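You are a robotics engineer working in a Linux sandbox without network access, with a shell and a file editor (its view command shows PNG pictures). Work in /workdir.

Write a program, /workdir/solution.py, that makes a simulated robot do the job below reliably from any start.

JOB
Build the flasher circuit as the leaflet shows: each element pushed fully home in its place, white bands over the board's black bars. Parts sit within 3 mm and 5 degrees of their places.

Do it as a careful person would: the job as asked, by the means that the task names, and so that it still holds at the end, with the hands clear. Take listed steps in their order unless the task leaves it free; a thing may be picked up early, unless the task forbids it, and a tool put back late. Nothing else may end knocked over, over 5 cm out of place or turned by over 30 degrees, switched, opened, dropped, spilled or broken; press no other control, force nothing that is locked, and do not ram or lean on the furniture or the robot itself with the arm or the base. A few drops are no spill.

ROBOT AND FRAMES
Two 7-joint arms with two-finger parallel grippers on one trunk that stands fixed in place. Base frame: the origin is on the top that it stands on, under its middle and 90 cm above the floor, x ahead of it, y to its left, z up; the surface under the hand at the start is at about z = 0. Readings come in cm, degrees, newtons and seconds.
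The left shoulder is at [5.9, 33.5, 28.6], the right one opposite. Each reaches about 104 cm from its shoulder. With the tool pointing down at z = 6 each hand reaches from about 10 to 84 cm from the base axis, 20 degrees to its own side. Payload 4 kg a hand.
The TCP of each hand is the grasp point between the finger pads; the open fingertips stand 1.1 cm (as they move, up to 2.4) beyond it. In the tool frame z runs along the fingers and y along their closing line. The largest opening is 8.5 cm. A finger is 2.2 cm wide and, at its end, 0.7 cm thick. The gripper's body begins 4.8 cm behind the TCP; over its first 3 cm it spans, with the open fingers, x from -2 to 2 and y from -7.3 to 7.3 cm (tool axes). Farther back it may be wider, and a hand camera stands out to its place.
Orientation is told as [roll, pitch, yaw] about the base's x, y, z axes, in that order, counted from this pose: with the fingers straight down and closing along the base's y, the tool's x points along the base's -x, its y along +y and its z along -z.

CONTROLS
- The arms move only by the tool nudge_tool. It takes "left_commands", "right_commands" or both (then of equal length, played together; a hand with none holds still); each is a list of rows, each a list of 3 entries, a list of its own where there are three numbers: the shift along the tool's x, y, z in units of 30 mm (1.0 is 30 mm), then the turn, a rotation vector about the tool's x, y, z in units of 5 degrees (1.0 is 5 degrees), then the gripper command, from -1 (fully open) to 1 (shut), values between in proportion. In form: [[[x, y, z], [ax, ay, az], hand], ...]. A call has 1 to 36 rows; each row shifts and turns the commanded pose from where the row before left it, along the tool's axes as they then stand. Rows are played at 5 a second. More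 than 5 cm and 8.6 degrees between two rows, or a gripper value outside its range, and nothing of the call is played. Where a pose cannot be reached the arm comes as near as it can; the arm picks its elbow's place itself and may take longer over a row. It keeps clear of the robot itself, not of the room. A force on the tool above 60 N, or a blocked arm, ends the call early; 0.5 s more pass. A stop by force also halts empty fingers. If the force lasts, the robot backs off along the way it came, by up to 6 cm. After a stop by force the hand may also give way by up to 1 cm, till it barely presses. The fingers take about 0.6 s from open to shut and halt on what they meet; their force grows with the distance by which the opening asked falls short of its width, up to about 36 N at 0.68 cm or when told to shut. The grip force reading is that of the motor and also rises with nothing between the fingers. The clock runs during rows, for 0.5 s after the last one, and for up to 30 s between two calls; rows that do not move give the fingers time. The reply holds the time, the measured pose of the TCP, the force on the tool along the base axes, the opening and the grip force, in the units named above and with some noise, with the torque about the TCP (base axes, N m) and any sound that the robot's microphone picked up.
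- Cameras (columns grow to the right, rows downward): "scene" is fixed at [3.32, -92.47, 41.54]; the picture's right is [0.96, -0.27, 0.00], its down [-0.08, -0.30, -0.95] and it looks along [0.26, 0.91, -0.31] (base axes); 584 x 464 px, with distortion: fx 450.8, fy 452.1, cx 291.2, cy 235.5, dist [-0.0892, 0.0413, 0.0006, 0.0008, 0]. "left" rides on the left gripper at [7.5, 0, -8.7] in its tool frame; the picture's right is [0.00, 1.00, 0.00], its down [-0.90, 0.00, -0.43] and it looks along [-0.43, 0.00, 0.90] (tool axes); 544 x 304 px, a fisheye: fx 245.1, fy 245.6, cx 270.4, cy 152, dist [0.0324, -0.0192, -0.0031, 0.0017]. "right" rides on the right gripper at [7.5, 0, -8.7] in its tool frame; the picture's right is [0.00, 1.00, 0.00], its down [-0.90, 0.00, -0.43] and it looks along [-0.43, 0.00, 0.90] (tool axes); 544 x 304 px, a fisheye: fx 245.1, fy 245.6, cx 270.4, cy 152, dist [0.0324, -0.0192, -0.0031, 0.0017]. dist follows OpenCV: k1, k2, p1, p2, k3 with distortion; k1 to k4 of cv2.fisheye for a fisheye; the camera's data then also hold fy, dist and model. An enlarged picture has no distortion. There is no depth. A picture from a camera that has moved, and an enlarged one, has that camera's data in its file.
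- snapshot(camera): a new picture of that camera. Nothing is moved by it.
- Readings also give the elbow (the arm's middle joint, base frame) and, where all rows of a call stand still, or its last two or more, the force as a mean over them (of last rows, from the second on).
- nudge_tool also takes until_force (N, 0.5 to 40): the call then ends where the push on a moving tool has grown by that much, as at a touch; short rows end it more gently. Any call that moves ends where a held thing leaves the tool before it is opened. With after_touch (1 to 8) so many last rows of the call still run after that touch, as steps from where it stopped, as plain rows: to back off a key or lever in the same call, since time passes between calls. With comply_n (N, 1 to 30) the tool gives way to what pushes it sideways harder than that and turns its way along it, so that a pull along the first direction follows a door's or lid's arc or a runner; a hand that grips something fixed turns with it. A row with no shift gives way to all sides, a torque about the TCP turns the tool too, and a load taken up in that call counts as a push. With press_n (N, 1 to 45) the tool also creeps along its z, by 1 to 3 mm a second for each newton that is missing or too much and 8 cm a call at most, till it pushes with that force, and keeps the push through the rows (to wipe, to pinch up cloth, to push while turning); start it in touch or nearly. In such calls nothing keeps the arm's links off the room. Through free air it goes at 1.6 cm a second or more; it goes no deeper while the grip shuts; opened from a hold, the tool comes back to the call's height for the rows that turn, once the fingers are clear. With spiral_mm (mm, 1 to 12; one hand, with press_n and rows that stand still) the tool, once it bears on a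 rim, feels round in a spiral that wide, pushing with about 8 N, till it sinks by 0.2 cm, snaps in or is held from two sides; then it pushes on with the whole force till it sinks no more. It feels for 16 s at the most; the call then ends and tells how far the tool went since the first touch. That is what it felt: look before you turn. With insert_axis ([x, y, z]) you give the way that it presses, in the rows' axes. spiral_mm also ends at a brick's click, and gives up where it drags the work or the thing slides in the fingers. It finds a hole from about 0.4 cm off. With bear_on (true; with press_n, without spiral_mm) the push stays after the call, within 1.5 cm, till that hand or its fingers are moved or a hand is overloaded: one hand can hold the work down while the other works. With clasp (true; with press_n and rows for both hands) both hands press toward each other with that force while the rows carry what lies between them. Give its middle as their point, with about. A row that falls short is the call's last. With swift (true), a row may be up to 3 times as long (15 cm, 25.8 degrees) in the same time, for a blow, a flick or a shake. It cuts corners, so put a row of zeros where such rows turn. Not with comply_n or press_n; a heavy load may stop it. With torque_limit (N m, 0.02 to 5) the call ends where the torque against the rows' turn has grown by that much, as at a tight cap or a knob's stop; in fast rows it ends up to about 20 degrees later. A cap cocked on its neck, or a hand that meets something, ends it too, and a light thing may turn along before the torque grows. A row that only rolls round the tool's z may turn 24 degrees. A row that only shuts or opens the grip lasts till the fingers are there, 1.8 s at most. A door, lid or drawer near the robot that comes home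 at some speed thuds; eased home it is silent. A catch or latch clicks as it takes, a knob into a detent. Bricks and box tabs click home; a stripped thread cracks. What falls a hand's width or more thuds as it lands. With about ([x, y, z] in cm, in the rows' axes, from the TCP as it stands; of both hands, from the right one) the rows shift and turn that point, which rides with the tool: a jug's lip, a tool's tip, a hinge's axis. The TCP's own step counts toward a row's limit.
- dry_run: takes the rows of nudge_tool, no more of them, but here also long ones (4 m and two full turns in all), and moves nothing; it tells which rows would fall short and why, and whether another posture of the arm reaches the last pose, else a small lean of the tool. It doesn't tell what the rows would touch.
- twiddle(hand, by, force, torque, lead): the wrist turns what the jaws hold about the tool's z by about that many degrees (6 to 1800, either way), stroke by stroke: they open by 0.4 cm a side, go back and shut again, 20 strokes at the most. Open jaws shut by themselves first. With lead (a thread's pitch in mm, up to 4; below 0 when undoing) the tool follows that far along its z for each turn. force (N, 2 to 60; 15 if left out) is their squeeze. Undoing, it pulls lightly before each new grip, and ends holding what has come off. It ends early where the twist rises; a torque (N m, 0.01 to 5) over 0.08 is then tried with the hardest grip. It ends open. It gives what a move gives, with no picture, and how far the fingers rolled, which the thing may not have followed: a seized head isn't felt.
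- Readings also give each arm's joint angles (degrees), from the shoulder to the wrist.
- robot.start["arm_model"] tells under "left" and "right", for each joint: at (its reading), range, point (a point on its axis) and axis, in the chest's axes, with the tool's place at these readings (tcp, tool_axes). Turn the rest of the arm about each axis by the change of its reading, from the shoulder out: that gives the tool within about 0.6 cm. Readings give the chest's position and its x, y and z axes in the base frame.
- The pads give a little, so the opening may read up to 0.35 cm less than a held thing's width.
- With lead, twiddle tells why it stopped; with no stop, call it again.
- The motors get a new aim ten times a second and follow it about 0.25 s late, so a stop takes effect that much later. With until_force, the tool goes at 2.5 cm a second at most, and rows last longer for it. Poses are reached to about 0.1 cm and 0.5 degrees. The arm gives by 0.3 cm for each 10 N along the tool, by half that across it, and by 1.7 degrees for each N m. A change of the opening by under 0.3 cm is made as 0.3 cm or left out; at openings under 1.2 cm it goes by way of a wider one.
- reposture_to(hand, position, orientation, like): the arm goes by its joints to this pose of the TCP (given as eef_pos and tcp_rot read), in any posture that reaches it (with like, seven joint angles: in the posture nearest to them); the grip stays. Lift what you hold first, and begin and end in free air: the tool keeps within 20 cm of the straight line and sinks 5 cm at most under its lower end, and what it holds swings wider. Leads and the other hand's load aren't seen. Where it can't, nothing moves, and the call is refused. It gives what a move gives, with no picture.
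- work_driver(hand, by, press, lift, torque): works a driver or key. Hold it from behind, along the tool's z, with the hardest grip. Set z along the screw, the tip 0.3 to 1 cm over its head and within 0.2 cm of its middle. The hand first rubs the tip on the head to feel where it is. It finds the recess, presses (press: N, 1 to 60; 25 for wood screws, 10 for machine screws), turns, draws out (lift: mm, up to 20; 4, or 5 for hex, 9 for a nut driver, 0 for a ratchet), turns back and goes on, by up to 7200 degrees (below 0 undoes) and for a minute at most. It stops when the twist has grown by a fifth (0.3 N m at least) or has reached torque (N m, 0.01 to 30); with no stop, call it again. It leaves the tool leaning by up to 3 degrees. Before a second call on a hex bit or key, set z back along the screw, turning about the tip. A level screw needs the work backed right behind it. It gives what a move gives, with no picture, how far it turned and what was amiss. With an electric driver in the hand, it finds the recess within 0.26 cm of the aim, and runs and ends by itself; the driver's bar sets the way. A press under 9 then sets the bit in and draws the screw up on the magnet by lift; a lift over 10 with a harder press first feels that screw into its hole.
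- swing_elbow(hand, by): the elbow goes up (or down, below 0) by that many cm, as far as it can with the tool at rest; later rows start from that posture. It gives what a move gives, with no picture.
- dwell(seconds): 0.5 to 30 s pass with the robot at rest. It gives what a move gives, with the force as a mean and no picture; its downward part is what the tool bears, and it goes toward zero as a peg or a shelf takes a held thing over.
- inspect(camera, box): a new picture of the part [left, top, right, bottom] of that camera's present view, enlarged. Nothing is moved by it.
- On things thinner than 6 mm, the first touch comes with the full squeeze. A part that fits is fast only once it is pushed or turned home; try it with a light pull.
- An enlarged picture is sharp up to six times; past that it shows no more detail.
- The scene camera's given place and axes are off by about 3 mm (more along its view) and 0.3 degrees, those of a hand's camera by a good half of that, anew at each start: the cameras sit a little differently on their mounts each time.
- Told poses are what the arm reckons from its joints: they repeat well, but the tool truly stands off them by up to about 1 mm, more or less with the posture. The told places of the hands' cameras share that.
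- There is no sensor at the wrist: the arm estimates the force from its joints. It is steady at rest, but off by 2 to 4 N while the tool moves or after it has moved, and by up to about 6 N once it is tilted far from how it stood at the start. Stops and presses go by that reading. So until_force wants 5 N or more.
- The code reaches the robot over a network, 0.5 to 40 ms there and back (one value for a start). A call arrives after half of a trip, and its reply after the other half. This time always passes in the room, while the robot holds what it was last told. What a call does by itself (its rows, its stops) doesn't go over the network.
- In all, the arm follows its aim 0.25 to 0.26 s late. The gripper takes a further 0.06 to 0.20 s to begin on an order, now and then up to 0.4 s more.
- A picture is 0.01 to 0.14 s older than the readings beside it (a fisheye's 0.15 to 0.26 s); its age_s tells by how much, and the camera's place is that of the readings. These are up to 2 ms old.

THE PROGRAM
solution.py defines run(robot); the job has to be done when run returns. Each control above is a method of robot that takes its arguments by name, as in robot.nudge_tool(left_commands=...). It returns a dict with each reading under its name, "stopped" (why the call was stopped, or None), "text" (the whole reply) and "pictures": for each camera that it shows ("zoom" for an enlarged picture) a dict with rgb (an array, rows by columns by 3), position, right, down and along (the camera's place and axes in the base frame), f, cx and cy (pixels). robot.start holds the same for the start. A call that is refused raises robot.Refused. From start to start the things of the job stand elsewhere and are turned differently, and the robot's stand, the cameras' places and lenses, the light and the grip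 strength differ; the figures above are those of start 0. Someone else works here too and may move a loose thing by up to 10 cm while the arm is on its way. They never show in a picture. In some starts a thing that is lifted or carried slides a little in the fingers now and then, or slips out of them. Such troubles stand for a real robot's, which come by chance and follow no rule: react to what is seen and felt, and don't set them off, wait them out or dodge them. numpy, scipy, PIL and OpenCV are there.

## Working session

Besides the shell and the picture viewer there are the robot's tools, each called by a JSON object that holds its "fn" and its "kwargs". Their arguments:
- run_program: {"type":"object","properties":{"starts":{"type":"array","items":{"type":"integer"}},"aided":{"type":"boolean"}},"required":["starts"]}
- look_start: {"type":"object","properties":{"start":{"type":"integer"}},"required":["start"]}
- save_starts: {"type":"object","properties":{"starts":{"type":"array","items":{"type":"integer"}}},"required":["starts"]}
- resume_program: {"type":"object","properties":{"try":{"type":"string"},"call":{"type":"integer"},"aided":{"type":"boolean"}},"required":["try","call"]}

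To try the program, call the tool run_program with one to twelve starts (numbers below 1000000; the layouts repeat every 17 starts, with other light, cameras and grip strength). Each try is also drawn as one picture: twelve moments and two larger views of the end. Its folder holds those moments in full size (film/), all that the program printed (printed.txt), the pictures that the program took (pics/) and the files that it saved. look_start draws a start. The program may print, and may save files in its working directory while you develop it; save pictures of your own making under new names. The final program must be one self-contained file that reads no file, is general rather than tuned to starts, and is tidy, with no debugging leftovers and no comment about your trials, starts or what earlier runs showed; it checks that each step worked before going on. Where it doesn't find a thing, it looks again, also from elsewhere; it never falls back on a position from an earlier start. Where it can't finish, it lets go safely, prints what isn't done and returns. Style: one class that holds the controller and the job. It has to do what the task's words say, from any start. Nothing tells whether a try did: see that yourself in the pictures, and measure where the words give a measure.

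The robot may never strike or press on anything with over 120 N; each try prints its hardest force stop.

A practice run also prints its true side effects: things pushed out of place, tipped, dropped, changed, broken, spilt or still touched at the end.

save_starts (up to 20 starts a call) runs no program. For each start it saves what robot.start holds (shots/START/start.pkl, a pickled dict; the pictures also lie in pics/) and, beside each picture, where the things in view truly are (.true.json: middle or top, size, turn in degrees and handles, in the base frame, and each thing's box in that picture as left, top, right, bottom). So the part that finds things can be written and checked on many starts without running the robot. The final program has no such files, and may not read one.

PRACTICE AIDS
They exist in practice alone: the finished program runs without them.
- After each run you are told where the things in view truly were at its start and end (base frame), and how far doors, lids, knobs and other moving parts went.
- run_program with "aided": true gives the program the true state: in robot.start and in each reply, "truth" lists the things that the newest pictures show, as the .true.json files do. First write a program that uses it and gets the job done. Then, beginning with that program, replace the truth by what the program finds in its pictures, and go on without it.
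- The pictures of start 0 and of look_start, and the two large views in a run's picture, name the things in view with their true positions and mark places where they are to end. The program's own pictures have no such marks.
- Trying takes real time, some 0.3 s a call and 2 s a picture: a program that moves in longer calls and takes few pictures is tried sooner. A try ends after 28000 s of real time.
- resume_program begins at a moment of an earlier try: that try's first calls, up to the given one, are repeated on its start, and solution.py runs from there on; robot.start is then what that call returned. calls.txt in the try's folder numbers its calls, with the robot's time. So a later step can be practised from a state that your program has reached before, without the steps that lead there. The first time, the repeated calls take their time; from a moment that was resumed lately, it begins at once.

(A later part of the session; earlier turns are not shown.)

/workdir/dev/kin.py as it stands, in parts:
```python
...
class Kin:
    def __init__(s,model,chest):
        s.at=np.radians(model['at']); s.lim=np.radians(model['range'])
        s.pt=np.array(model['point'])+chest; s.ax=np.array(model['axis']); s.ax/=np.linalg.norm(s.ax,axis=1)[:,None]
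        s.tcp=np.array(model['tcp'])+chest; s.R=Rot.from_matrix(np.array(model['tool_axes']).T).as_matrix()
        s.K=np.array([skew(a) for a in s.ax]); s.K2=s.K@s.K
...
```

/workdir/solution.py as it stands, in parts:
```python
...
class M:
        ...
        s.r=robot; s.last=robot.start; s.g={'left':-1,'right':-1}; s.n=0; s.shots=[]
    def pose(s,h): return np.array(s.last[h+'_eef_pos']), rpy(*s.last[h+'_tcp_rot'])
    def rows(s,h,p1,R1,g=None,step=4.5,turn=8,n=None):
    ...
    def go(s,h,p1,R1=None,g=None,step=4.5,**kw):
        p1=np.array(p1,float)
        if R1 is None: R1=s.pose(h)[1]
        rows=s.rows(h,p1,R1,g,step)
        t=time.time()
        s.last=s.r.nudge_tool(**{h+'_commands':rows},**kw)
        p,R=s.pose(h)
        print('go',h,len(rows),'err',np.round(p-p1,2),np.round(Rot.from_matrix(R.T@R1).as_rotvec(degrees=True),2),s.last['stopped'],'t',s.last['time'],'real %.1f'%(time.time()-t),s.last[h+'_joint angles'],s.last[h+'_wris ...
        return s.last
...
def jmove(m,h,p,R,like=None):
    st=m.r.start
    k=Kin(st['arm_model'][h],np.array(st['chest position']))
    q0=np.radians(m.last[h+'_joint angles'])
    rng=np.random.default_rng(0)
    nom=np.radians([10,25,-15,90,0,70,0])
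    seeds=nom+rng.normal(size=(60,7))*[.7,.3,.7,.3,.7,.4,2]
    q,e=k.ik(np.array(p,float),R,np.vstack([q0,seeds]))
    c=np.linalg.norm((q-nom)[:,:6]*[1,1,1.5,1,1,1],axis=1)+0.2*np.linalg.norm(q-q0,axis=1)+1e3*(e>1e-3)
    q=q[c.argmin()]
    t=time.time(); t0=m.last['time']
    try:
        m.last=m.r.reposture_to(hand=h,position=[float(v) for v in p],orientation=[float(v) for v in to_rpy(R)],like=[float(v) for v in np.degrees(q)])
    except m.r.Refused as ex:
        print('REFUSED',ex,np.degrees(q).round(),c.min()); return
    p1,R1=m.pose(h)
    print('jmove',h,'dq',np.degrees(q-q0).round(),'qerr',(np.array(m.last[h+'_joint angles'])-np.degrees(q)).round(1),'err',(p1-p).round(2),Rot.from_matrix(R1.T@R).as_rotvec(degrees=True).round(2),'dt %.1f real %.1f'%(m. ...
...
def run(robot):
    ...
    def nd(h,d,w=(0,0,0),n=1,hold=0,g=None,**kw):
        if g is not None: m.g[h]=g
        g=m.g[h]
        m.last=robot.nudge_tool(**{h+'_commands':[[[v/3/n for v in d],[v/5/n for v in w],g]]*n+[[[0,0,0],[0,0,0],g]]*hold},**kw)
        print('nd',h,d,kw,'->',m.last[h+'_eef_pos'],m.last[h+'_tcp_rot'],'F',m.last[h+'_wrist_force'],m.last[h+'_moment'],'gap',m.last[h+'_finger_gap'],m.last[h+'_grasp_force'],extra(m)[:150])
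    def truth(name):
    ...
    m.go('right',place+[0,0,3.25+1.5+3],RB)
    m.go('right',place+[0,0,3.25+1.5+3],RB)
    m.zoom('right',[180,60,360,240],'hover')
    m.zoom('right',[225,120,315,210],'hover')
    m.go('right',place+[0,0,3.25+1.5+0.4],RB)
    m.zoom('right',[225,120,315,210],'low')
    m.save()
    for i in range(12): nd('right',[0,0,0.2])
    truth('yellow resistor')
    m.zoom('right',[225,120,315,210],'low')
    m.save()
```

View /workdir/pics/c.png

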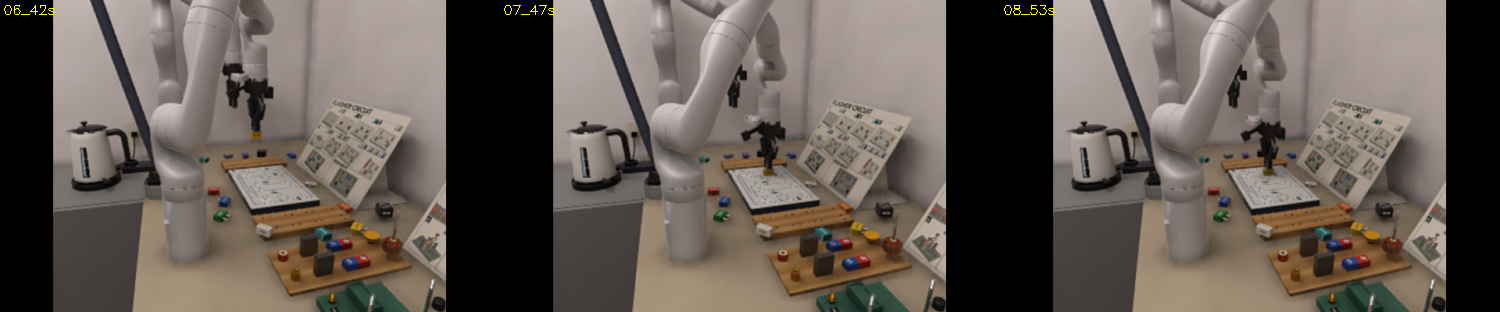

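```bash
cd /workdir
cat > dev/p0_head.py <<'EOF'
"""Builds the flasher circuit on its plug-in board.

Lengths are in cm and angles in radians unless a name says otherwise. A pose is a 4 x 4 matrix in the base
frame. An element's own frame sits in the middle of its body: x along it, y across it, z from its pins to its
top. The board's frame sits in the middle of its top: x away from the reader, y to the reader's left.
"""
import itertools
import warnings
from types import SimpleNamespace as Record

import cv2
import numpy as np
from scipy import ndimage
from scipy.optimize import least_squares
from scipy.spatial.transform import Rotation

HANDS = ("left", "right")
OTHER = {"left": "right", "right": "left"}
DOWN = np.diag([-1.0, 1.0, -1.0])
UP = np.array([0.0, 0.0, 1.0])
CAMERA_AT = np.array([7.5, 0.0, -8.7])
CAMERA_LEAN = np.radians(25.5)

# The kit. Places are listed in the leaflet's order: kind, x, y and the turn of the element in degrees.
PLACES = [
    ("transistor", -5.0, 8.0, 0), ("transistor", -5.0, -12.2, 0),
    ("capacitor", -0.8, 2.9, 90), ("capacitor", -0.8, -9.1, 90),
    ("yellow resistor", 2.0, 7.05, 0), ("yellow resistor", 2.0, -13.15, 0),
    ("blue resistor", 6.4, -0.9, 0), ("blue resistor", 6.4, -5.3, 0),
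    ("green lamp", 6.4, -13.15, 0), ("red lamp", 6.4, 7.05, 0),
    ("link", -4.2, -0.9, 0), ("link", -4.2, -5.3, 0), ("link", -8.8, 10.8, 90),
    ("switch", 6.4, 13.2, 0), ("diode", 2.0, 13.2, 0), ("fuse", -2.4, 13.2, 0),
]
KINDS = list(dict.fromkeys(place[0] for place in PLACES))
BANDED = ("capacitor", "green lamp", "red lamp", "diode")
JUNCTIONS = [(9.18, 7.05), (9.18, -0.9), (9.18, -5.3), (-0.8, 7.05), (-0.8, -0.9), (-0.8, -5.3),
             (-0.8, -13.15), (-8.8, 7.05)]
BOARD = np.array([21.0, 31.0, 2.4])
HALF = {kind: np.array([1.8, 0.85, 1.25]) for kind in KINDS}
HALF.update({"transistor": np.array([1.8, 1.8, 1.25]), "link": np.array([1.8, 0.85, 0.95])})
PINS = {kind: np.array([[0.95, 0.0], [-0.95, 0.0]]) for kind in KINDS}
PINS["transistor"] = np.array([[0.95, -0.95], [-0.95, -0.95], [0.0, 0.95]])
PIN_LENGTH, PIN_RADIUS, SOCKET_RADIUS, BEVEL = 1.5, 0.2, 0.25, 0.1
#GLOBALS

def pose_of(rotation=None, position=None):
    """A pose, or a stack of poses, from rotation matrices and positions."""
    rotation = np.eye(3) if rotation is None else np.asarray(rotation, float)
    position = np.zeros(3) if position is None else np.asarray(position, float)
    pose = np.zeros(np.broadcast_shapes(rotation.shape[:-2], position.shape[:-1]) + (4, 4))
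    pose[..., :3, :3], pose[..., :3, 3], pose[..., 3, 3] = rotation, position, 1.0
    return pose


def shift(x=0.0, y=0.0, z=0.0):
    return pose_of(position=np.stack(np.broadcast_arrays(x, y, z), -1))


def turn(x=0.0, y=0.0, z=0.0):
    vector = np.stack(np.broadcast_arrays(x, y, z), -1).astype(float)
    return pose_of(Rotation.from_rotvec(vector.reshape(-1, 3)).as_matrix().reshape(vector.shape + (3,)))


def twist(vector):
    """The pose made of a shift and a rotation vector, six numbers along the last axis."""
    parts = np.moveaxis(np.asarray(vector, float), -1, 0)
    return shift(*parts[:3]) @ turn(*parts[3:6])


def inverse(pose):
    back = np.swapaxes(pose[..., :3, :3], -1, -2)
    return pose_of(back, -(back @ pose[..., :3, 3:])[..., 0])


def carry(pose, points):
    """Points (n, 3) of the frame of each pose, told in the outer frame."""
    return points @ np.swapaxes(pose[..., :3, :3], -1, -2) + pose[..., None, :3, 3]


def angle_of(pose):
    return np.arccos(np.clip((np.trace(pose[..., :3, :3], axis1=-2, axis2=-1) - 1) / 2, -1, 1))


def length(vectors):
    return np.sqrt(np.einsum("...i,...i->...", vectors, vectors))


def unit(vectors):
    return vectors / np.maximum(length(vectors), 1e-9)[..., None]


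def between(start, goal, step=4.5, swing=np.radians(8)):
    """Evenly spaced poses on the straight way from start (left out) to goal."""
    move = goal[:3, 3] - start[:3, 3]
    spin = Rotation.from_matrix(start[:3, :3].T @ goal[:3, :3]).as_rotvec()
    count = max(1, int(np.ceil(max(length(move) / step, length(spin) / swing))))
    share = np.arange(1, count + 1)[:, None] / count
    return pose_of(start[:3, :3] @ turn(*(share * spin).T)[:, :3, :3], start[:3, 3] + share * move)


def block(frame, low, high):
    """A box as (pose of its middle, half sizes), from two of its corners in a frame."""
    low, high = np.asarray(low, float), np.asarray(high, float)
    return frame @ shift(*(low + high) / 2), np.abs(high - low) / 2


def corners_of(half):
    return np.array(list(itertools.product((-1, 1), repeat=3))) * half


def distance_to(boxes, points):
    """Signed distance from each point to the nearest of the boxes."""
    nearest = np.full(points.shape[:-1], 99.0)
    for pose, half in boxes:
        over = np.abs((points - pose[:3, 3]) @ pose[:3, :3]) - half
        worst = np.maximum(np.maximum(over[..., 0], over[..., 1]), over[..., 2])
        nearest = np.minimum(nearest, length(np.maximum(over, 0)) + np.minimum(worst, 0))
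    return nearest


def hidden_by(boxes, eye, points):
    """Whether a box stands between the eye and each point."""
    hidden = np.zeros(points.shape[:-1], bool)
    for pose, half in boxes:
        start = (eye - pose[:3, 3]) @ pose[:3, :3]
        way = (points - eye) @ pose[:3, :3] + 1e-9
        middle, spread = -start / way, np.abs(half / way)
        enter, leave = (middle - spread).max(-1), (middle + spread).min(-1)
        hidden |= (enter < leave) & (enter < 1) & (leave > 0)
    return hidden


def sample(image, pixels):
    """Bilinear values of an image at pixel places of any shape."""
    flat = pixels.reshape(-1, 2).astype(np.float32)
    padded = np.concatenate([flat, np.zeros((-len(flat) % 512 or 512, 2), np.float32)]).reshape(-1, 512, 2)
    values = cv2.remap(image, padded, None, cv2.INTER_LINEAR, borderMode=cv2.BORDER_REPLICATE)
    return values.reshape((-1,) + image.shape[2:])[:len(flat)].reshape(pixels.shape[:-1] + image.shape[2:])


class Flasher:
    """The controller of both arms and the job that they do."""

    def __init__(self, robot):
        self.robot = robot
        self.state = robot.start
        self.random = np.random.default_rng(0)
        self.arm = {hand: self.read_arm(hand) for hand in HANDS}
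        self.aim = {hand: self.tool(hand) for hand in HANDS}
        self.grip = {hand: -1.0 for hand in HANDS}
        self.held = {hand: None for hand in HANDS}
        self.mount = {hand: np.zeros(7) for hand in HANDS}
        self.board = None
        self.fixtures = None
        self.slabs = []
        self.parts = []
        self.places = [Record(kind=kind, frame=shift(x, y) @ turn(z=np.radians(spin)), part=None)
                       for kind, x, y, spin in PLACES]
        self.wall = max(46.0, (self.spheres("left", self.joints("left"))[0][0, :, 1] + 7.0).max())
EOF
cat > dev/p1_arm.py <<'EOF'

    # ---- readings and kinematics ----

    def tool(self, hand):
        rotation = Rotation.from_euler("xyz", self.state[hand + "_tcp_rot"], degrees=True).as_matrix()
        return pose_of(rotation @ DOWN, self.state[hand + "_eef_pos"])

    def joints(self, hand):
        return np.radians(self.state[hand + "_joint angles"])

    def gap(self, hand):
        return self.state[hand + "_finger_gap"]

    def force(self, hand):
        return np.array(self.state[hand + "_wrist_force"])

    def read_arm(self, hand):
        model = self.state["arm_model"][hand]
        chest = pose_of(np.transpose(self.state["chest axes"]), self.state["chest position"])
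        axes = unit(np.array(model["axis"]) @ chest[:3, :3].T)
        cross = np.cross(np.eye(3), axes[:, None])
        tool = pose_of(Rotation.from_matrix(np.transpose(model["tool_axes"])).as_matrix(), model["tcp"])
        low, high = np.radians(model["range"]).T
        return Record(at=np.radians(model["at"]), points=carry(chest, np.array(model["point"])), axes=axes,
                      cross=cross, square=cross @ cross, tool=chest @ tool, low=low, high=high)

    def forward(self, hand, angles):
        """Tool poses, joint places and joint axes for a stack of postures."""
        arm = self.arm[hand]
        change = (np.atleast_2d(angles) - arm.at)[..., None, None]
        turns = np.eye(3) + np.sin(change) * arm.cross + (1 - np.cos(change)) * arm.square
        rotation, offset = np.eye(3), np.zeros((len(turns), 3))
        points, axes = np.empty((2, len(turns), 7, 3))
        for joint in range(7):
            points[:, joint], axes[:, joint] = rotation @ arm.points[joint] + offset, rotation @ arm.axes[joint]
            rotation = rotation @ turns[:, joint]
            offset = points[:, joint] - rotation @ arm.points[joint]
        return pose_of(rotation, offset) @ arm.tool, points, axes

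    def reach(self, hand, goals, angles, rounds, spare=None):
        """Postures that reach the goals by the least joint motion, and by how much each still misses."""
        arm, angles = self.arm[hand], np.atleast_2d(angles)
        for index in range(rounds + 1):
            tools, points, axes = self.forward(hand, angles)
            spin = Rotation.from_matrix(goals[..., :3, :3] @ np.swapaxes(tools[:, :3, :3], 1, 2)).as_rotvec()
            error = np.hstack([(goals[..., :3, 3] - tools[:, :3, 3]) / 30, spin])
            if index == rounds or np.abs(error).max() < 1e-3:
                break
            lever = np.concatenate([np.cross(axes, tools[:, None, :3, 3] - points) / 30, axes], 2)
            normal = np.swapaxes(lever, 1, 2) @ lever + 1e-3 * np.eye(6)
            step = (lever @ np.linalg.solve(normal, error[..., None]))[..., 0]
            angles = angles + step * np.minimum(1, 0.5 / (np.abs(step).max(1, keepdims=True) + 1e-9))
            if spare is not None:
                angles = np.clip(angles, arm.low + spare, arm.high - spare)
        return angles, length(error)

    def follow(self, hand, angles, poses):
        """The postures through which rows along these poses take the arm, and whether it can keep to them."""
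        arm, angles = self.arm[hand], np.atleast_2d(angles)
        track, fine = [], np.ones(len(angles), bool)
        for pose in poses:
            moved, miss = self.reach(hand, pose, angles, 3)
            fine &= (miss < 4e-3) & (np.abs(moved - angles).max(1) < 0.4)
            fine &= ((moved > arm.low + 0.05) & (moved < arm.high - 0.05)).all(1)
            angles = moved
            track.append(moved)
        return np.stack(track, 1), fine

    # ---- the robot's shape and the room ----

    @staticmethod
    def tip(gap):
        """How far the fingertips stand beyond the TCP."""
        return np.interp(gap, [0, 1.7, 2.5, 3.6, 4.7, 6.4, 8.5], [2.38, 2.4, 2.37, 2.28, 2.14, 1.8, 1.12])

    def hand_boxes(self, gap):
        """The gripper in its tool frame: both pads first, then the rest of the fingers, the body and camera."""
        tip, inner, frame = self.tip(gap), gap / 2, np.eye(4)
        finger = [(1.1, 0.0, 0.73, 3.75, 0.0), (0.8, 0.7, 1.35, 3.9, 0.68), (0.8, 1.3, 1.9, 3.9, 2.0),
                  (1.5, 0.0, 3.1, 5.4, 3.7), (1.9, -0.3, 3.1 + (3.9 - inner) / 2, 7.3, 5.4)]
        boxes = [block(frame, (-wide, side * (inner + near), tip - back), (wide, side * (inner + far), tip - front))
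                 for wide, near, far, back, front in finger for side in (-1, 1)]
        return boxes + [block(frame, low, high) for low, high in (
            ((-2, -7, -9), (2, 7, -4.8)), ((-3.8, -3.8, -14.5), (3.8, 3.8, -7.8)),
            ((-5.6, -2.2, -10.5), (-2, 2.2, -6.5)), ((6.0, -2.2, -12), (10, 2.2, -8.3)))]

    def hand_points(self, gap):
        """Points over the gripper's outside, close together on the fingers."""
        points = []
        for index, (pose, half) in enumerate(self.hand_boxes(gap)):
            counts = np.ceil(2 * half / (0.4 if index < 4 else 0.8 if index < 8 else 1.8)).astype(int) + 1
            grid = np.stack(np.meshgrid(*(np.linspace(-1, 1, n) for n in counts)), -1).reshape(-1, 3)
            outside = (np.abs(grid[:, :2]).max(1) == 1) | (grid[:, 2] == 1)
            points.append(carry(pose, grid[outside] * half))
        return np.vstack(points)

    def spheres(self, hand, angles, gap=None):
        """Balls that cover the arm (the first twelve), the hand and what it holds: middles and radii."""
        tools, points, _ = self.forward(hand, angles)
        gap = self.gap(hand) if gap is None else gap
        links = [(1, 3, 0.3, 5.5), (1, 3, 0.55, 5.5), (1, 3, 0.8, 6.0), (1, 3, 1.0, 7.0), (3, 5, 0.25, 6.0),
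                 (3, 5, 0.5, 5.0), (3, 5, 0.75, 5.0), (3, 5, 1.0, 5.8), (5, 6, 0.35, 4.8), (5, 6, 0.7, 4.4)]
        middles = np.stack([points[:, a] + share * (points[:, b] - points[:, a]) for a, b, share, _ in links], 1)
        balls = [(5.0, -2.2, -16.0, 3.5), (5.0, 2.2, -16.0, 3.5), (0, 0, -14.5, 4.4), (0, 0, -9.5, 4.2),
                 (8.0, 0, -10.0, 2.8), (-4.0, 0, -8.7, 2.8), (0, 0, -6.3, 2.6)]
        for side in (-1, 1):
            inner, tip = side * gap / 2, self.tip(gap)
            balls += [(0, side * 4.9, -6.6, 2.6), (0, inner + side * 1.6, tip - 4.8, 2.1),
                      (0, inner + side * 0.7, tip - 2.6, 1.4), (0, inner + side * 0.5, tip - 0.9, 1.3)]
        part = self.held[hand]
        if part is not None:
            balls += [(*carry(part.in_hand, np.array([[0, 0, -0.5]]))[0], 2.6 + 0.5 * (part.kind == "transistor"))]
        balls = np.array(balls)
        return np.concatenate([middles, carry(tools, balls[:, :3])], 1), np.r_[[link[3] for link in links], balls[:, 3]]

    @staticmethod
    def part_boxes(kind, pose):
        """An element's body, then its pins."""
        half = HALF[kind]
        return [(pose, half)] + [(pose @ shift(x, y, -half[2] - PIN_LENGTH / 2),
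                                  np.array([PIN_RADIUS, PIN_RADIUS, PIN_LENGTH / 2])) for x, y in PINS[kind]]

    def room(self):
        """What stands still: table, wall, the robot's mast and feet, and all that was seen beside the board."""
        frame = np.eye(4)
        boxes = [block(frame, (-99, -199, -9), (199, 199, 0)), block(frame, (-99, self.wall, 0), (199, 199, 199)),
                 block(frame, (-10, -4.2, 0), (5.2, 4.2, 10.5)),
                 block(turn(y=-0.1), (-6, -2.8, 0), (2.5, 2.8, 120)), block(frame, (-99, -199, 0), (-9, 199, 199))]
        for hand, spin in itertools.product(HANDS, (0, np.pi / 4)):
            foot = shift(*self.arm[hand].points[0, :2]) @ turn(z=spin)
            boxes.append(block(foot, (-4.8, -3.5, 0), (4.8, 3.5, 16)))
            boxes.append(block(foot, (-3.5, -4.8, 0), (3.5, 4.8, 16)))
        if self.fixtures is None:
            return boxes + [block(frame, (12, -199, 0), (199, 199, 9)), block(frame, (60, -199, 0), (199, 199, 27))]
        return boxes + [block(self.board, BOARD * (-0.5, -0.5, -1), BOARD * (0.5, 0.5, 0))] + self.fixtures

    def obstacles(self, near=None, within=20.0, without=None):
        """The room and the elements that are not in a hand, or those of them that come near a point."""
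        boxes = self.room()
        for part in self.parts:
            if part is not without and part.pose is not None:
                boxes += self.part_boxes(part.kind, part.pose)
        return boxes if near is None else [box for box in boxes if distance_to([box], near) < within]

    def clearance(self, hand, angles, arm_only=False, other=None):
        """For each posture, how far the arm keeps from the room, from itself and from the other arm."""
        angles = np.atleast_2d(angles)
        middles, radii = self.spheres(hand, angles)
        boxes = self.room() + [(part.pose @ shift(z=-0.6), HALF[part.kind] + (0, 0, 0.9))
                               for part in self.parts if part.pose is not None]
        count = 12 if arm_only else len(radii)
        clear = (distance_to(boxes, middles[:, :count]) - radii[:count]).min(1)
        own = np.concatenate([middles[:, :3], self.arm[hand].points[[1]] - [[0, 0, 0], [0, 0, 8]]
                              + np.zeros((len(angles), 1, 1))], 1)
        clear = np.minimum(clear, (length(middles[:, 7:, None] - own[:, None]) - radii[7:, None] - 5.5).min((1, 2)))
        others, sizes = self.spheres(OTHER[hand], self.joints(OTHER[hand]) if other is None else other)
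        apart = length(middles[:, :, None] - others[:, None]) - radii[:, None] - sizes
        if arm_only:
            apart[:, 12:, 12:] = 99.0
        shoulder = self.arm[OTHER[hand]].points[1] - [[0, 0, 0], [0, 0, 8]]
        beside = length(middles[:, :, None] - shoulder) - radii[:, None] - 6.5
        return np.minimum(clear, np.minimum(apart.min((1, 2)), beside.min((1, 2))))

    # ---- moving ----

    def play(self, hand, poses, rest=0, **options):
        """Rows through the poses, then some that stand still. Tells whether the call ran to its end."""
        rows, last = [], self.aim[hand]
        for pose in poses:
            for step in between(last, pose, 4.9, np.radians(8.5)):
                move = inverse(last) @ step
                spin = Rotation.from_matrix(move[:3, :3]).as_rotvec(degrees=True)
                rows.append([(move[:3, 3] / 3).tolist(), (spin / 5).tolist(), self.grip[hand]])
                last = step
        rows += [[[0, 0, 0], [0, 0, 0], self.grip[hand]]] * rest
        for first in range(0, len(rows), 36):
            self.state = self.robot.nudge_tool(**{hand + "_commands": rows[first:first + 36]}, **options)
            if self.state["stopped"]:
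                break
        miss = inverse(last) @ self.tool(hand)
        done = not self.state["stopped"] and length(miss[:3, 3]) < 2.0 and angle_of(miss) < 0.1
        self.aim[hand] = last if done and "press_n" not in options else self.tool(hand)
        return done

    def line(self, hand, goal, step=4.5, **options):
        return self.play(hand, between(self.aim[hand], goal, step), **options)

    def settle(self, hand, goal, within=0.04, rounds=3):
        """Small corrections until the measured pose is the goal."""
        for _ in range(rounds):
            miss = inverse(self.tool(hand)) @ goal
            if length(miss[:3, 3]) < within and angle_of(miss) < 0.005:
                break
            self.play(hand, [self.aim[hand] @ miss], rest=1)

    def set_gap(self, hand, gap):
        """Opens the fingers to a width; a width of zero shuts them on whatever is there."""
        self.grip[hand] = float(np.clip(1 - gap / 4.25, -1, 1))
        self.play(hand, [], rest=1)
        if gap > 0 and abs(self.gap(hand) - gap) > 0.35:
            self.play(hand, [], rest=3)

    def repose(self, hand, angles):
        """One move by the joints."""
        goal = self.forward(hand, angles)[0][0]
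        with warnings.catch_warnings():
            warnings.simplefilter("ignore")
            orientation = Rotation.from_matrix(goal[:3, :3] @ DOWN).as_euler("xyz", degrees=True)
        try:
            self.state = self.robot.reposture_to(hand=hand, position=goal[:3, 3].tolist(),
                                                 orientation=orientation.tolist(), like=np.degrees(angles).tolist())
        except self.robot.Refused:
            return False
        done = not self.state["stopped"] and length(self.tool(hand)[:3, 3] - goal[:3, 3]) < 1.0
        self.aim[hand] = goal if done else self.tool(hand)
        return done

    def strain(self, hand, angles):
        """How awkward each posture is: elbow swung aside, joints near their ends, far from where the arm is."""
        arm = self.arm[hand]
        spare = np.minimum(angles - arm.low, arm.high - angles)
        odd = 0.8 * angles[:, 2] ** 2 + 3 * np.minimum(angles[:, 1] + 0.15, 0) ** 2
        odd += 4 * np.minimum(angles[:, 5] - 0.3, 0) ** 2 + 6 * (np.minimum(spare - 0.3, 0) ** 2).sum(1)
        return odd + 0.35 * np.abs(angles - self.joints(hand)).max(1)

    def seeds(self, hand, count):
        """Postures from which to search: the present one, then common ones."""
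        spread = self.random.normal(size=(count, 7)) * (0.6, 0.2, 0.5, 0.2, 0.6, 0.3, 0)
        common = np.radians([20, 25, 0, 95, 0, 65, 0]) + spread
        common[:, 6] = np.linspace(-2.4, 2.4, count)
        common[0] = self.joints(hand)
        return common

    def postures(self, hand, goal, then=(), close=False, count=24):
        """Good postures at a goal from which rows along the poses in then can be played, the best first."""
        angles, miss = self.reach(hand, goal, self.seeds(hand, count), 25, spare=0.1)
        angles = angles[miss < 3e-3]
        if len(angles):
            clear = self.clearance(hand, angles, arm_only=close)
            cost = self.strain(hand, angles) + 0.3 * np.maximum(3 - clear, 0)
            angles = angles[np.argsort(cost)][clear[np.argsort(cost)] > 0.6]
        return angles[self.can_go_on(hand, angles, then)] if len(angles) else angles

    def can_go_on(self, hand, angles, then):
        if not len(then):
            return np.ones(len(angles), bool)
        track, fine = self.follow(hand, angles, then)
        clear = self.clearance(hand, track.reshape(-1, 7), arm_only=True).reshape(track.shape[:2])
        return fine & (clear.min(1) > 0.4)

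    def passable(self, hand, track):
        """Whether postures along a way keep clear, or at its ends at least as clear as the ends themselves."""
        clear = self.clearance(hand, track.reshape(-1, 7)).reshape(track.shape[:-1])
        ramp = np.linspace(0, 4, clear.shape[-1])
        needed = np.minimum(1.2, np.minimum(clear[..., :1] - 0.3 + ramp, clear[..., -1:] - 0.3 + ramp[::-1]))
        return (clear > needed).all(-1)

    def ways(self, hand, goal):
        """Ways by the joints to a posture, as lists of the postures at their bends."""
        start = self.joints(hand)
        steps = int(np.abs(goal - start).max() / 0.12) + 6
        if self.passable(hand, np.linspace(start, goal, steps)):
            yield [start, goal]
        arm = self.arm[hand]
        for spread in (0.2, 0.4, 0.7):
            share = self.random.uniform(0.2, 0.8, (40, 1))
            bends = start + share * (goal - start) + self.random.normal(size=(40, 7)) * spread
            bends[:, 1] -= spread / 2
            bends = np.clip(bends, arm.low + 0.15, arm.high - 0.15)
            bends = bends[self.clearance(hand, bends) > 2.5]
            for bend in bends[np.argsort(np.abs(bends - start).max(1) + np.abs(bends - goal).max(1))][:12]:
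                if self.passable(hand, np.vstack([np.linspace(start, bend, steps), np.linspace(bend, goal, steps)])):
                    yield [start, bend, goal]

    def rows_for(self, hand, way, goal, then):
        """Poses along a way, if rows through them leave the arm clear and in nearly the planned posture."""
        dense = np.vstack([np.linspace(a, b, 80) for a, b in zip(way, way[1:])])
        tools = self.forward(hand, dense)[0]
        moves = inverse(tools[:-1]) @ tools[1:]
        paces = np.maximum(length(moves[:, :3, 3]) / 4.2, angle_of(moves) / np.radians(7.5))
        gone = np.r_[0, np.cumsum(np.maximum(paces, np.abs(np.diff(dense, axis=0)).max(1) / 0.2))]
        marks = np.linspace(0, gone[-1], int(gone[-1]) + 2)[1:]
        poses = self.forward(hand, np.stack([np.interp(marks, gone, column) for column in dense.T], 1))[0]
        poses[-1] = goal
        track, fine = self.follow(hand, way[0], poses)
        end = track[:, -1]
        if fine[0] and self.strain(hand, end)[0] < self.strain(hand, way[-1][None])[0] + 0.5:
            if self.clearance(hand, end, arm_only=True)[0] > 0.6 and self.can_go_on(hand, end, then)[0]:
                if self.passable(hand, np.vstack([way[0], track[0]])):
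                    return poses
        return None

    def travel(self, hand, goal, then=(), postures=None):
        """Takes the tool through free air to a goal. Tells whether it got there."""
        postures = self.postures(hand, goal, then) if postures is None else postures
        carried = self.held[hand] is not None
        for angles in postures[:4]:
            for way in itertools.islice(self.ways(hand, angles), 2):
                poses = self.rows_for(hand, way, goal, then)
                if poses is not None:
                    arrived = self.play(hand, poses, rest=2)
                else:
                    stops = [stop for a, b in zip(way, way[1:])
                             for stop in np.linspace(a, b, int(np.abs(b - a).max() / 1.6) + 2)[1:]]
                    arrived = all(self.repose(hand, stop) for stop in stops) and self.play(hand, [goal], rest=1)
                if arrived and length(self.tool(hand)[:3, 3] - goal[:3, 3]) < 0.5:
                    return True
                if carried and self.gap(hand) < 0.8:
                    return False
                if np.abs(self.joints(hand) - way[0]).max() > 0.02:
                    break
        return False

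    def park(self, hand):
        """Takes a hand up and to its own side."""
        side = 1 if hand == "left" else -1
        for x, y, z, spin in ((30, 29, 26, np.pi), (34, 22, 32, np.pi), (30, 29, 34, np.pi / 2)):
            if self.travel(hand, shift(x, side * y, z) @ turn(z=spin) @ pose_of(DOWN)):
                return True
        return False
EOF
cat > dev/p2_board.py <<'EOF'

    # ---- pictures ----

    def picture(self, hand, target=None, radius=4.0, box=None):
        """An enlarged picture from a hand's camera, of a box of its view or of a ball about a point."""
        lens = self.robot.start["pictures"][hand]
        rows, columns = lens["rgb"].shape[:2]
        if box is None:
            x, y, z = carry(inverse(self.camera_of(self.tool(hand))), target[None])[0]
            middle = np.array([lens["cx"], lens["cy"]]) + lens["f"] * np.arctan2(np.hypot(x, y), z) * unit(np.array([x, y]))
            half = np.clip(lens["f"] * np.arctan(radius / np.sqrt(x * x + y * y + z * z)), 45, 140)
            middle = np.clip(middle, half, (columns - half, rows - half))
            box = [*(middle - half), *(middle + half)]
        shot = self.robot.inspect(camera=hand, box=[int(round(edge)) for edge in box])["pictures"]["zoom"]
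        axes = Rotation.from_matrix(np.column_stack([shot["right"], shot["down"], shot["along"]])).as_matrix()
        view = Record(hand=hand, rgb=shot["rgb"], told=pose_of(axes, shot["position"]), told_f=shot["f"],
                      middle=np.array([shot["cx"], shot["cy"]]), tool=self.tool(hand), gap=self.gap(hand),
                      others=self.spheres(OTHER[hand], self.joints(OTHER[hand])), maps={})
        self.rectify(view)
        return view

    def rectify(self, view, mount=None):
        """Corrects a view by what is known of how its camera really sits."""
        mount = self.mount[view.hand] if mount is None else mount
        view.pose, view.f = view.told @ twist(mount[:6]), view.told_f * (1 + mount[6])
        view.eye = view.pose[:3, 3]

    @staticmethod
    def camera_of(tool):
        lean = turn(y=-CAMERA_LEAN) @ turn(z=np.pi / 2)
        return tool @ shift(*CAMERA_AT) @ lean

    @staticmethod
    def tool_for(eye, target, heading, row=0.25):
        """The tool pose that puts the camera at eye and the target a little above the middle of its picture."""
        sight = unit(np.asarray(target, float) - eye)
        across = unit(np.cross(sight, [np.cos(heading), np.sin(heading), 0.0]))
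        frame = pose_of(np.column_stack([np.cross(across, sight), across, sight]), eye)
        return frame @ turn(y=CAMERA_LEAN - row) @ shift(*-CAMERA_AT)

    @staticmethod
    def project(view, points):
        local = (points - view.eye) @ view.pose[:3, :3]
        return view.middle + view.f * local[..., :2] / np.maximum(local[..., 2:], 0.1)

    @staticmethod
    def ground(view, pixels, height):
        """Where the rays through pixels meet a level plane."""
        rays = np.concatenate([(pixels - view.middle) / view.f, np.ones(pixels.shape[:-1] + (1,))], -1)
        rays = rays @ view.pose[:3, :3].T
        return view.eye + rays * (height - view.eye[2]) / np.minimum(rays[..., 2:], -1e-3)

    def in_sight(self, view, points, border=3):
        """Whether points lie in a picture and are not behind the robot's own fingers or its other arm."""
        if "free" not in view.maps:
            free = np.ones(view.rgb.shape[:2], np.uint8)
            for pose, half in self.hand_boxes(view.gap)[:-3]:
                outline = self.project(view, carry(view.tool @ pose, corners_of(half + 0.04)))
                cv2.fillConvexPoly(free, cv2.convexHull(np.clip(outline, -4000, 4000).round().astype(np.int32)), 0)
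            for middle, radius in zip(view.others[0][0], view.others[1]):
                if (middle - view.eye) @ view.pose[:3, 2] > 1.5 * radius:
                    outline = self.project(view, middle + radius * unit(corners_of(np.ones(3))) * 1.1)
                    cv2.fillConvexPoly(free, cv2.convexHull(np.clip(outline, -4000, 4000).round().astype(np.int32)), 0)
            view.maps["free"] = free
        pixels = self.project(view, points)
        inside = ((pixels > border) & (pixels < np.array(view.rgb.shape[1::-1]) - 1 - border)).all(-1)
        return inside & (sample(view.maps["free"], pixels) > 0)

    @staticmethod
    def grey(view):
        if "grey" not in view.maps:
            view.maps["grey"] = cv2.GaussianBlur(view.rgb.astype(np.float32).mean(2), (0, 0), 0.7)
        return view.maps["grey"]

    # ---- the board ----

    def sockets(self, place):
        return carry(place.frame, np.pad(PINS[place.kind], ((0, 0), (0, 1))))

    def marks(self):
        """The round black marks that are not covered by an element, in the board's frame."""
        empty = [self.sockets(place) for place in self.places if place.part is None]
        return np.vstack(empty + [np.pad(JUNCTIONS, ((0, 0), (0, 1)))])

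    def spot_board(self, view):
        """The board's pose from the pattern of its sockets, anywhere in a picture; None if it isn't there."""
        grey = np.log(self.grey(view) + 5)
        size = SOCKET_RADIUS * view.f / (view.eye[2] - BOARD[2])
        spots = cv2.GaussianBlur(grey, (0, 0), 1.4 * size) - cv2.GaussianBlur(grey, (0, 0), 0.6 * size)
        rows, columns = np.nonzero((spots == cv2.dilate(spots, np.ones((7, 7)))) & (spots > 0.2))
        strongest = np.argsort(-spots[rows, columns])[:300]
        found = self.ground(view, np.stack([columns, rows], 1)[strongest].astype(float), BOARD[2])
        found, marks = found[:, 0] + 1j * found[:, 1], self.marks() @ (1, 1j, 0)
        first, second = np.nonzero(np.abs(np.abs(found[:, None] - found) - 1.9) < 0.2)
        best, board = min(14, len(marks) * 0.55), None
        for a, b in zip(*np.nonzero(np.triu(np.abs(np.abs(marks[:, None] - marks) - 1.9) < 0.01))):
            for i, j in zip(first, second):
                spin = (found[j] - found[i]) / (marks[b] - marks[a])
                spin /= abs(spin)
                offset = found[i] - spin * marks[a]
                for tolerance in (0.7, 0.35):
                    apart = np.abs((spin * marks + offset)[:, None] - found)
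                    close = apart.min(1) < tolerance
                    if close.sum() <= best:
                        break
                    model, seen = marks[close], found[apart.argmin(1)[close]]
                    spin = np.vdot(model - model.mean(), seen - seen.mean())
                    spin /= abs(spin)
                    offset = seen.mean() - spin * model.mean()
                else:
                    best, board = close.sum(), shift(offset.real, offset.imag, BOARD[2]) @ turn(z=np.angle(spin))
        return board

    def centre_marks(self, view, board, marks, search=0.55):
        """Those marks that show whole near where they are expected, and the pixels of their middles."""
        grey, covers = self.grey(view), [self.part_boxes(p.kind, p.pose)[0] for p in self.parts if p.pose is not None]
        if self.held[view.hand] is not None:
            covers.append((view.tool @ self.held[view.hand].in_hand, HALF[self.held[view.hand].kind]))
        angles = np.linspace(0, 2 * np.pi, 24, endpoint=False)
        rays, radii = np.stack([np.cos(angles), np.sin(angles), 0 * angles], 1), np.linspace(0.05, 0.42, 38)
        grid = np.mgrid[-search:search:15j, -search:search:15j, 0:1].reshape(3, -1).T
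        points = carry(board, marks)
        shown = self.in_sight(view, points, 8) & ~hidden_by(covers, view.eye, points)
        kept, pixels = [], []
        for mark, point in zip(marks[shown], points[shown]):
            inner, outer = (np.log(5 + sample(grey, self.project(view, point + grid[:, None] + radius * rays)))
                            for radius in (0.12, 0.42))
            point = point + grid[(np.quantile(outer, 0.3, axis=1) - inner.mean(1)).argmax()]
            for _ in range(3):
                profiles = sample(grey, self.project(view, point + rays[:, None] * radii[:, None]))
                dark, light = np.median(profiles[:, :4]), np.median(profiles[:, -12:])
                lit = np.clip((profiles - dark) / max(light - dark, 1.0) * 3 - 1, 0, 1)
                rim = radii[-1] - np.maximum.accumulate(lit, 1).sum(1) * 0.01
                good = np.abs(rim - SOCKET_RADIUS) < 0.12
                for tolerance in (0.05, 0.025):
                    basis = np.c_[rays[:, :2], np.ones(len(rays))]
                    circle = np.linalg.lstsq(basis[good], rim[good], rcond=None)[0]
                    good = np.abs(basis @ circle - rim) < tolerance
                point = point + (circle[0], circle[1], 0)
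            if good.sum() >= 15 and abs(circle[2] - SOCKET_RADIUS) < 0.05 and light > 1.8 * dark:
                kept.append(mark)
                pixels.append(self.project(view, point))
        return np.reshape(kept, (-1, 3)), np.reshape(pixels, (-1, 2))

    def calibrate(self, views):
        """Finds the board and how both cameras really sit, from views of its sockets."""
        seen = [(view, *self.centre_marks(view, self.board, self.marks(), 0.7)) for view in views]
        seen = [entry for entry in seen if len(entry[1]) >= 8]
        mount_spread = np.array([0.2, 0.2, 0.3, 0.004, 0.004, 0.004, 0.003])
        arm_spread = np.array([0.04, 0.04, 0.04, 0.0007, 0.0007, 0.0007])

        def unpack(values):
            board = self.board @ shift(values[0], values[1]) @ turn(z=values[2] / 20)
            return board, dict(zip(HANDS, values[3:17].reshape(2, 7) * mount_spread))

        def misfit(values):
            board, mounts = unpack(values)
            errors = [values[3:]]
            for (view, marks, pixels), slack in zip(seen, values[17:].reshape(-1, 6)):
                self.rectify(view, mounts[view.hand] + np.r_[slack * arm_spread, 0])
                error = (self.project(view, carry(board, marks)) - pixels).ravel() / 0.3
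                errors.append(error / (1 + error ** 2 / 4) ** 0.25)
            return np.concatenate(errors)

        self.board, self.mount = unpack(least_squares(misfit, np.zeros(17 + 6 * len(seen)), max_nfev=30).x)
        for view in views:
            self.rectify(view)
            view.maps.clear()

    def look(self, hand, eye, target, boxes=None, radius=5.0, headings=None):
        """Pictures of a target from a camera place, with the hand turned whichever way is easiest."""
        eye, options = np.asarray(eye, float), []
        for heading in np.arange(8) * np.pi / 4 if headings is None else headings:
            goal = self.tool_for(eye, target, heading)
            postures = self.postures(hand, goal, count=10)
            if len(postures):
                options.append((self.strain(hand, postures[:1])[0], goal, postures))
        for _, goal, postures in sorted(options, key=lambda option: option[0])[:2]:
            if self.travel(hand, goal, postures=postures):
                if boxes is None:
                    return [self.picture(hand, np.asarray(target, float), radius)]
                return [self.picture(hand, box=box) for box in boxes]
        return []

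    def find_board(self, hand):
        """Looks for the board from above, further and further afield."""
        for x, y in ((33, 0), (33, 15), (33, -15), (22, 0), (44, 0), (33, 30), (33, -30)):
            for view in self.look(hand, (x, y, 46), (x, y, 0), radius=20, headings=(0, np.pi)):
                board = self.spot_board(view)
                if board is not None:
                    self.board = board
                    return view
        return None
EOF
cat > dev/build.sh <<'EOF'
#!/bin/bash
cd /workdir/dev; cat p[0-9]_*.py | grep -v '^#GLOBALS' > main.py
EOF
chmod +x dev/build.sh; dev/build.sh
cat > dev/dbg.py <<'EOF'
"""development wrapper: logs every robot call and keeps the views"""
import sys,time,pickle,re,numpy as np,cv2
cv2.setNumThreads(1)
np.set_printoptions(precision=2,suppress=True,linewidth=200)
LOG=None
def log(*a):
    global LOG
    if LOG is None: LOG=open('log.txt','w',buffering=1)
    print(*a,file=LOG)
class Spy:
    def __init__(s,r): s.r=r; s.start=r.start; s.Refused=r.Refused; s.n=0; s.truth=r.start.get('truth'); s.t0=time.time()
    def __getattr__(s,name):
        f=getattr(s.r,name)
        def call(**kw):
            t=time.time(); s.n+=1
            try: r=f(**kw)
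            except s.Refused as e:
                log('  #',s.n,name,'REFUSED',str(e)[:300]); raise
            if r.get('truth'): s.truth=r['truth']
            if name in('nudge_tool','reposture_to'):
                h=kw.get('hand') or ('left' if 'left_commands' in kw else 'right')
                ex=' | '.join(l for l in r['text'].split('\n') if not re.match(r'(left_|right_|time|chest|right joints|left joints)',l))
                opt={k:v for k,v in kw.items() if k not in('hand','position','orientation','like','left_commands','right_commands')}
                log('  #',s.n,name[:3],h[0],len(kw.get(h+'_commands',[])),opt or '','t%.1f'%r['time'],r[h+'_eef_pos'],r[h+'_tcp_rot'],'F',r[h+'_wrist_force'],'gap',r[h+'_finger_gap'],np.round(r[h+'_joint angles']).astype(int),ex[:260])
            else: log('  #',s.n,name,kw)
            return r
        return call
def strip(v):
    d=dict(vars(v)); d['maps']={}; return d
EOF
cat > dev/exp1.py <<'EOF'
import sys; sys.path.insert(0,'/workdir/dev')
from main import *
from dbg import *
def run(robot):
    f=Flasher(Spy(robot)); t0=time.process_time()
    log(f.park('left'))
    views=[f.find_board('right')]; log(f.board)
    B=f.board; yaw=np.arctan2(B[1,0],B[0,0])
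    def at(u,v,z): return carry(B,np.array([[u,v,z-BOARD[2]]]))[0]
    wide=[[95,0,275,180],[265,0,445,180]]
    for hand,side in (('right',-1),('left',1)):
        for k,(u,v) in enumerate(((-2,3),(0,2),(2,3))):
            views+=f.look(hand,at(u,side*v,22),at(0,side*3,2.4),radius=9,headings=[yaw+np.pi-k*np.pi/2])
        for (eu,ev),tus in (((-15,4),(-20,4)),((-10,28),(-20,4)),((17,26),(-6,18)),((17,4),(-6,18))):
            for tu in tus:
                ev2=side*ev+(4 if side>0 and ev>10 else 0)
                r=f.look(hand,at(eu,ev2,42),at(tu,ev2,0),boxes=wide,headings=[yaw,yaw+np.pi])
                log('station',hand,eu,ev2,tu,len(r)); views+=r
        log(f.park(hand))
    log('cpu',time.process_time()-t0)
    f.calibrate(views); log(f.board,f.mount); log('cpu',time.process_time()-t0)
    pickle.dump(dict(views=[strip(v) for v in views],board=f.board,mount=f.mount,start={k:v for k,v in robot.start.items()}),open('views.pkl','wb'))
EOF
cp dev/exp1.py solution.py
```

```text
(no output)
```

{"fn": "run_program", "kwargs": {"starts": [2,6]}}

```text
start 2: the program ran to its end; ended at 92 s after 67 calls; force stops 0; side effects: none; picture: runs/009_start2/film.png
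truly, at the start (base frame, cm): plug-in transistor middle [44.5, 27.1, 2.0], turned 15.0 degrees; plug-in transistor middle [55.1, -36.1, 2.0], turned -82.0 degrees; plug-in capacitor middle [31.4, 27.6, 0.9], turned 21.0 degrees; plug-in capacitor middle [17.0, -15.5, 0.9], turned 61.0 degrees; yellow resistor middle [49.7, 8.4, 0.9], turned -1.0 degrees; yellow resistor middle [9.1, -15.6, 0.9], turned 20.0 degrees; blue resistor middle [13.7, 27.1, 0.9], turned -121.0 degrees; blue resistor middle [18.6, -31.6, 0.9], turned 140.0 degrees; red lamp module middle [58.2, 21.2, 0.9], turned 125.0 degrees; green lamp module middle [49.1, -5.3, 0.9], turned 103.0 degrees; bridging plug middle [17.8, -2.7, 0.9], turned -32.0 degrees; bridging plug middle [48.8, -11.4, 0.9], turned 86.0 degrees; bridging plug middle [11.0, 7.6, 0.9], turned -136.0 degrees; plug-in fuse middle [20.7, 7.5, 0.9], turned 115.0 degrees; plug-in diode middle [51.4, -27.0, 0.9], turned -45.0 degrees; plug-in switch middle [37.9, 27.7, 0.9], turned 129.0 degrees
truly, at the end (base frame, cm): plug-in transistor middle [44.5, 27.1, 2.0], turned 15.0 degrees; plug-in transistor middle [55.1, -36.1, 2.0], turned -82.0 degrees; plug-in capacitor middle [31.4, 27.6, 0.9], turned 21.0 degrees; plug-in capacitor middle [17.0, -15.5, 0.9], turned 61.0 degrees; yellow resistor middle [49.7, 8.4, 0.9], turned -1.0 degrees; yellow resistor middle [9.1, -15.6, 0.9], turned 20.0 degrees; blue resistor middle [13.7, 27.1, 0.9], turned -121.0 degrees; blue resistor middle [18.6, -31.6, 0.9], turned 140.0 degrees; green lamp module middle [49.1, -5.3, 0.9], turned 103.0 degrees; bridging plug middle [17.8, -2.7, 0.9], turned -32.0 degrees; bridging plug middle [48.8, -11.4, 0.9], turned 86.0 degrees; bridging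 plug middle [11.0, 7.6, 0.9], turned -136.0 degrees; plug-in fuse middle [20.7, 7.5, 0.9], turned 115.0 degrees; plug-in diode middle [51.4, -27.0, 0.9], turned -45.0 degrees; plug-in switch middle [37.9, 27.7, 0.9], turned 129.0 degrees; beech element block middle [36.2, -29.7, 1.0], turned -90.0 degrees

start 6: the program ran to its end; ended at 89 s after 67 calls; force stops 0; side effects: none; picture: runs/009_start6/film.png
truly, at the start (base frame, cm): plug-in transistor middle [45.0, 46.6, 2.0], turned -74.0 degrees; plug-in transistor middle [45.5, -12.3, 2.5], turned 0.0 degrees; plug-in capacitor middle [50.2, 14.1, 0.9], turned 6.0 degrees; plug-in capacitor middle [49.7, 4.7, 0.9], turned -116.0 degrees; yellow resistor middle [52.6, 38.7, 0.9], turned -170.0 degrees; yellow resistor middle [37.4, -16.6, 0.9], turned 93.0 degrees; blue resistor middle [16.8, 25.4, 0.9], turned -133.0 degrees; blue resistor middle [57.2, -16.4, 0.9], turned -102.0 degrees; red lamp module middle [17.7, 41.8, 0.9], turned -72.0 degrees; green lamp module middle [12.7, -10.4, 0.9], turned 164.0 degrees; bridging plug middle [15.2, 0.0, 0.9], turned -76.0 degrees; bridging plug middle [19.6, 11.0, 0.9], turned 179.0 degrees; bridging plug middle [53.2, 45.0, 0.9], turned 80.0 degrees; plug-in fuse middle [34.4, 47.4, 0.9], turned -101.0 degrees; plug-in diode middle [12.0, 6.8, 0.9], turned -77.0 degrees; plug-in switch middle [49.4, 28.8, 0.9], turned 79.0 degrees
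truly, at the end (base frame, cm): plug-in transistor middle [45.0, 46.6, 2.0], turned -74.0 degrees; plug-in transistor middle [45.5, -12.3, 2.5], turned 0.0 degrees; plug-in capacitor middle [50.2, 14.1, 0.9], turned 6.0 degrees; plug-in capacitor middle [49.7, 4.7, 0.9], turned -116.0 degrees; yellow resistor middle [52.6, 38.7, 0.9], turned -170.0 degrees; yellow resistor middle [37.4, -16.6, 0.9], turned 93.0 degrees; blue resistor middle [16.8, 25.4, 0.9], turned -133.0 degrees; blue resistor middle [57.2, -16.4, 0.9], turned -102.0 degrees; red lamp module middle [17.7, 41.8, 0.9], turned -72.0 degrees; green lamp module middle [12.7, -10.4, 0.9], turned 164.0 degrees; bridging plug middle [15.2, 0.0, 0.9], turned -76.0 degrees; bridging plug middle [19.6, 11.0, 0.9], turned 179.0 degrees; bridging plug middle [53.2, 45.0, 0.9], turned 80.0 degrees; plug-in fuse middle [34.4, 47.4, 0.9], turned -101.0 degrees; plug-in diode middle [12.0, 6.8, 0.9], turned -77.0 degrees; plug-in switch middle [49.4, 28.8, 0.9], turned 79.0 degrees
```

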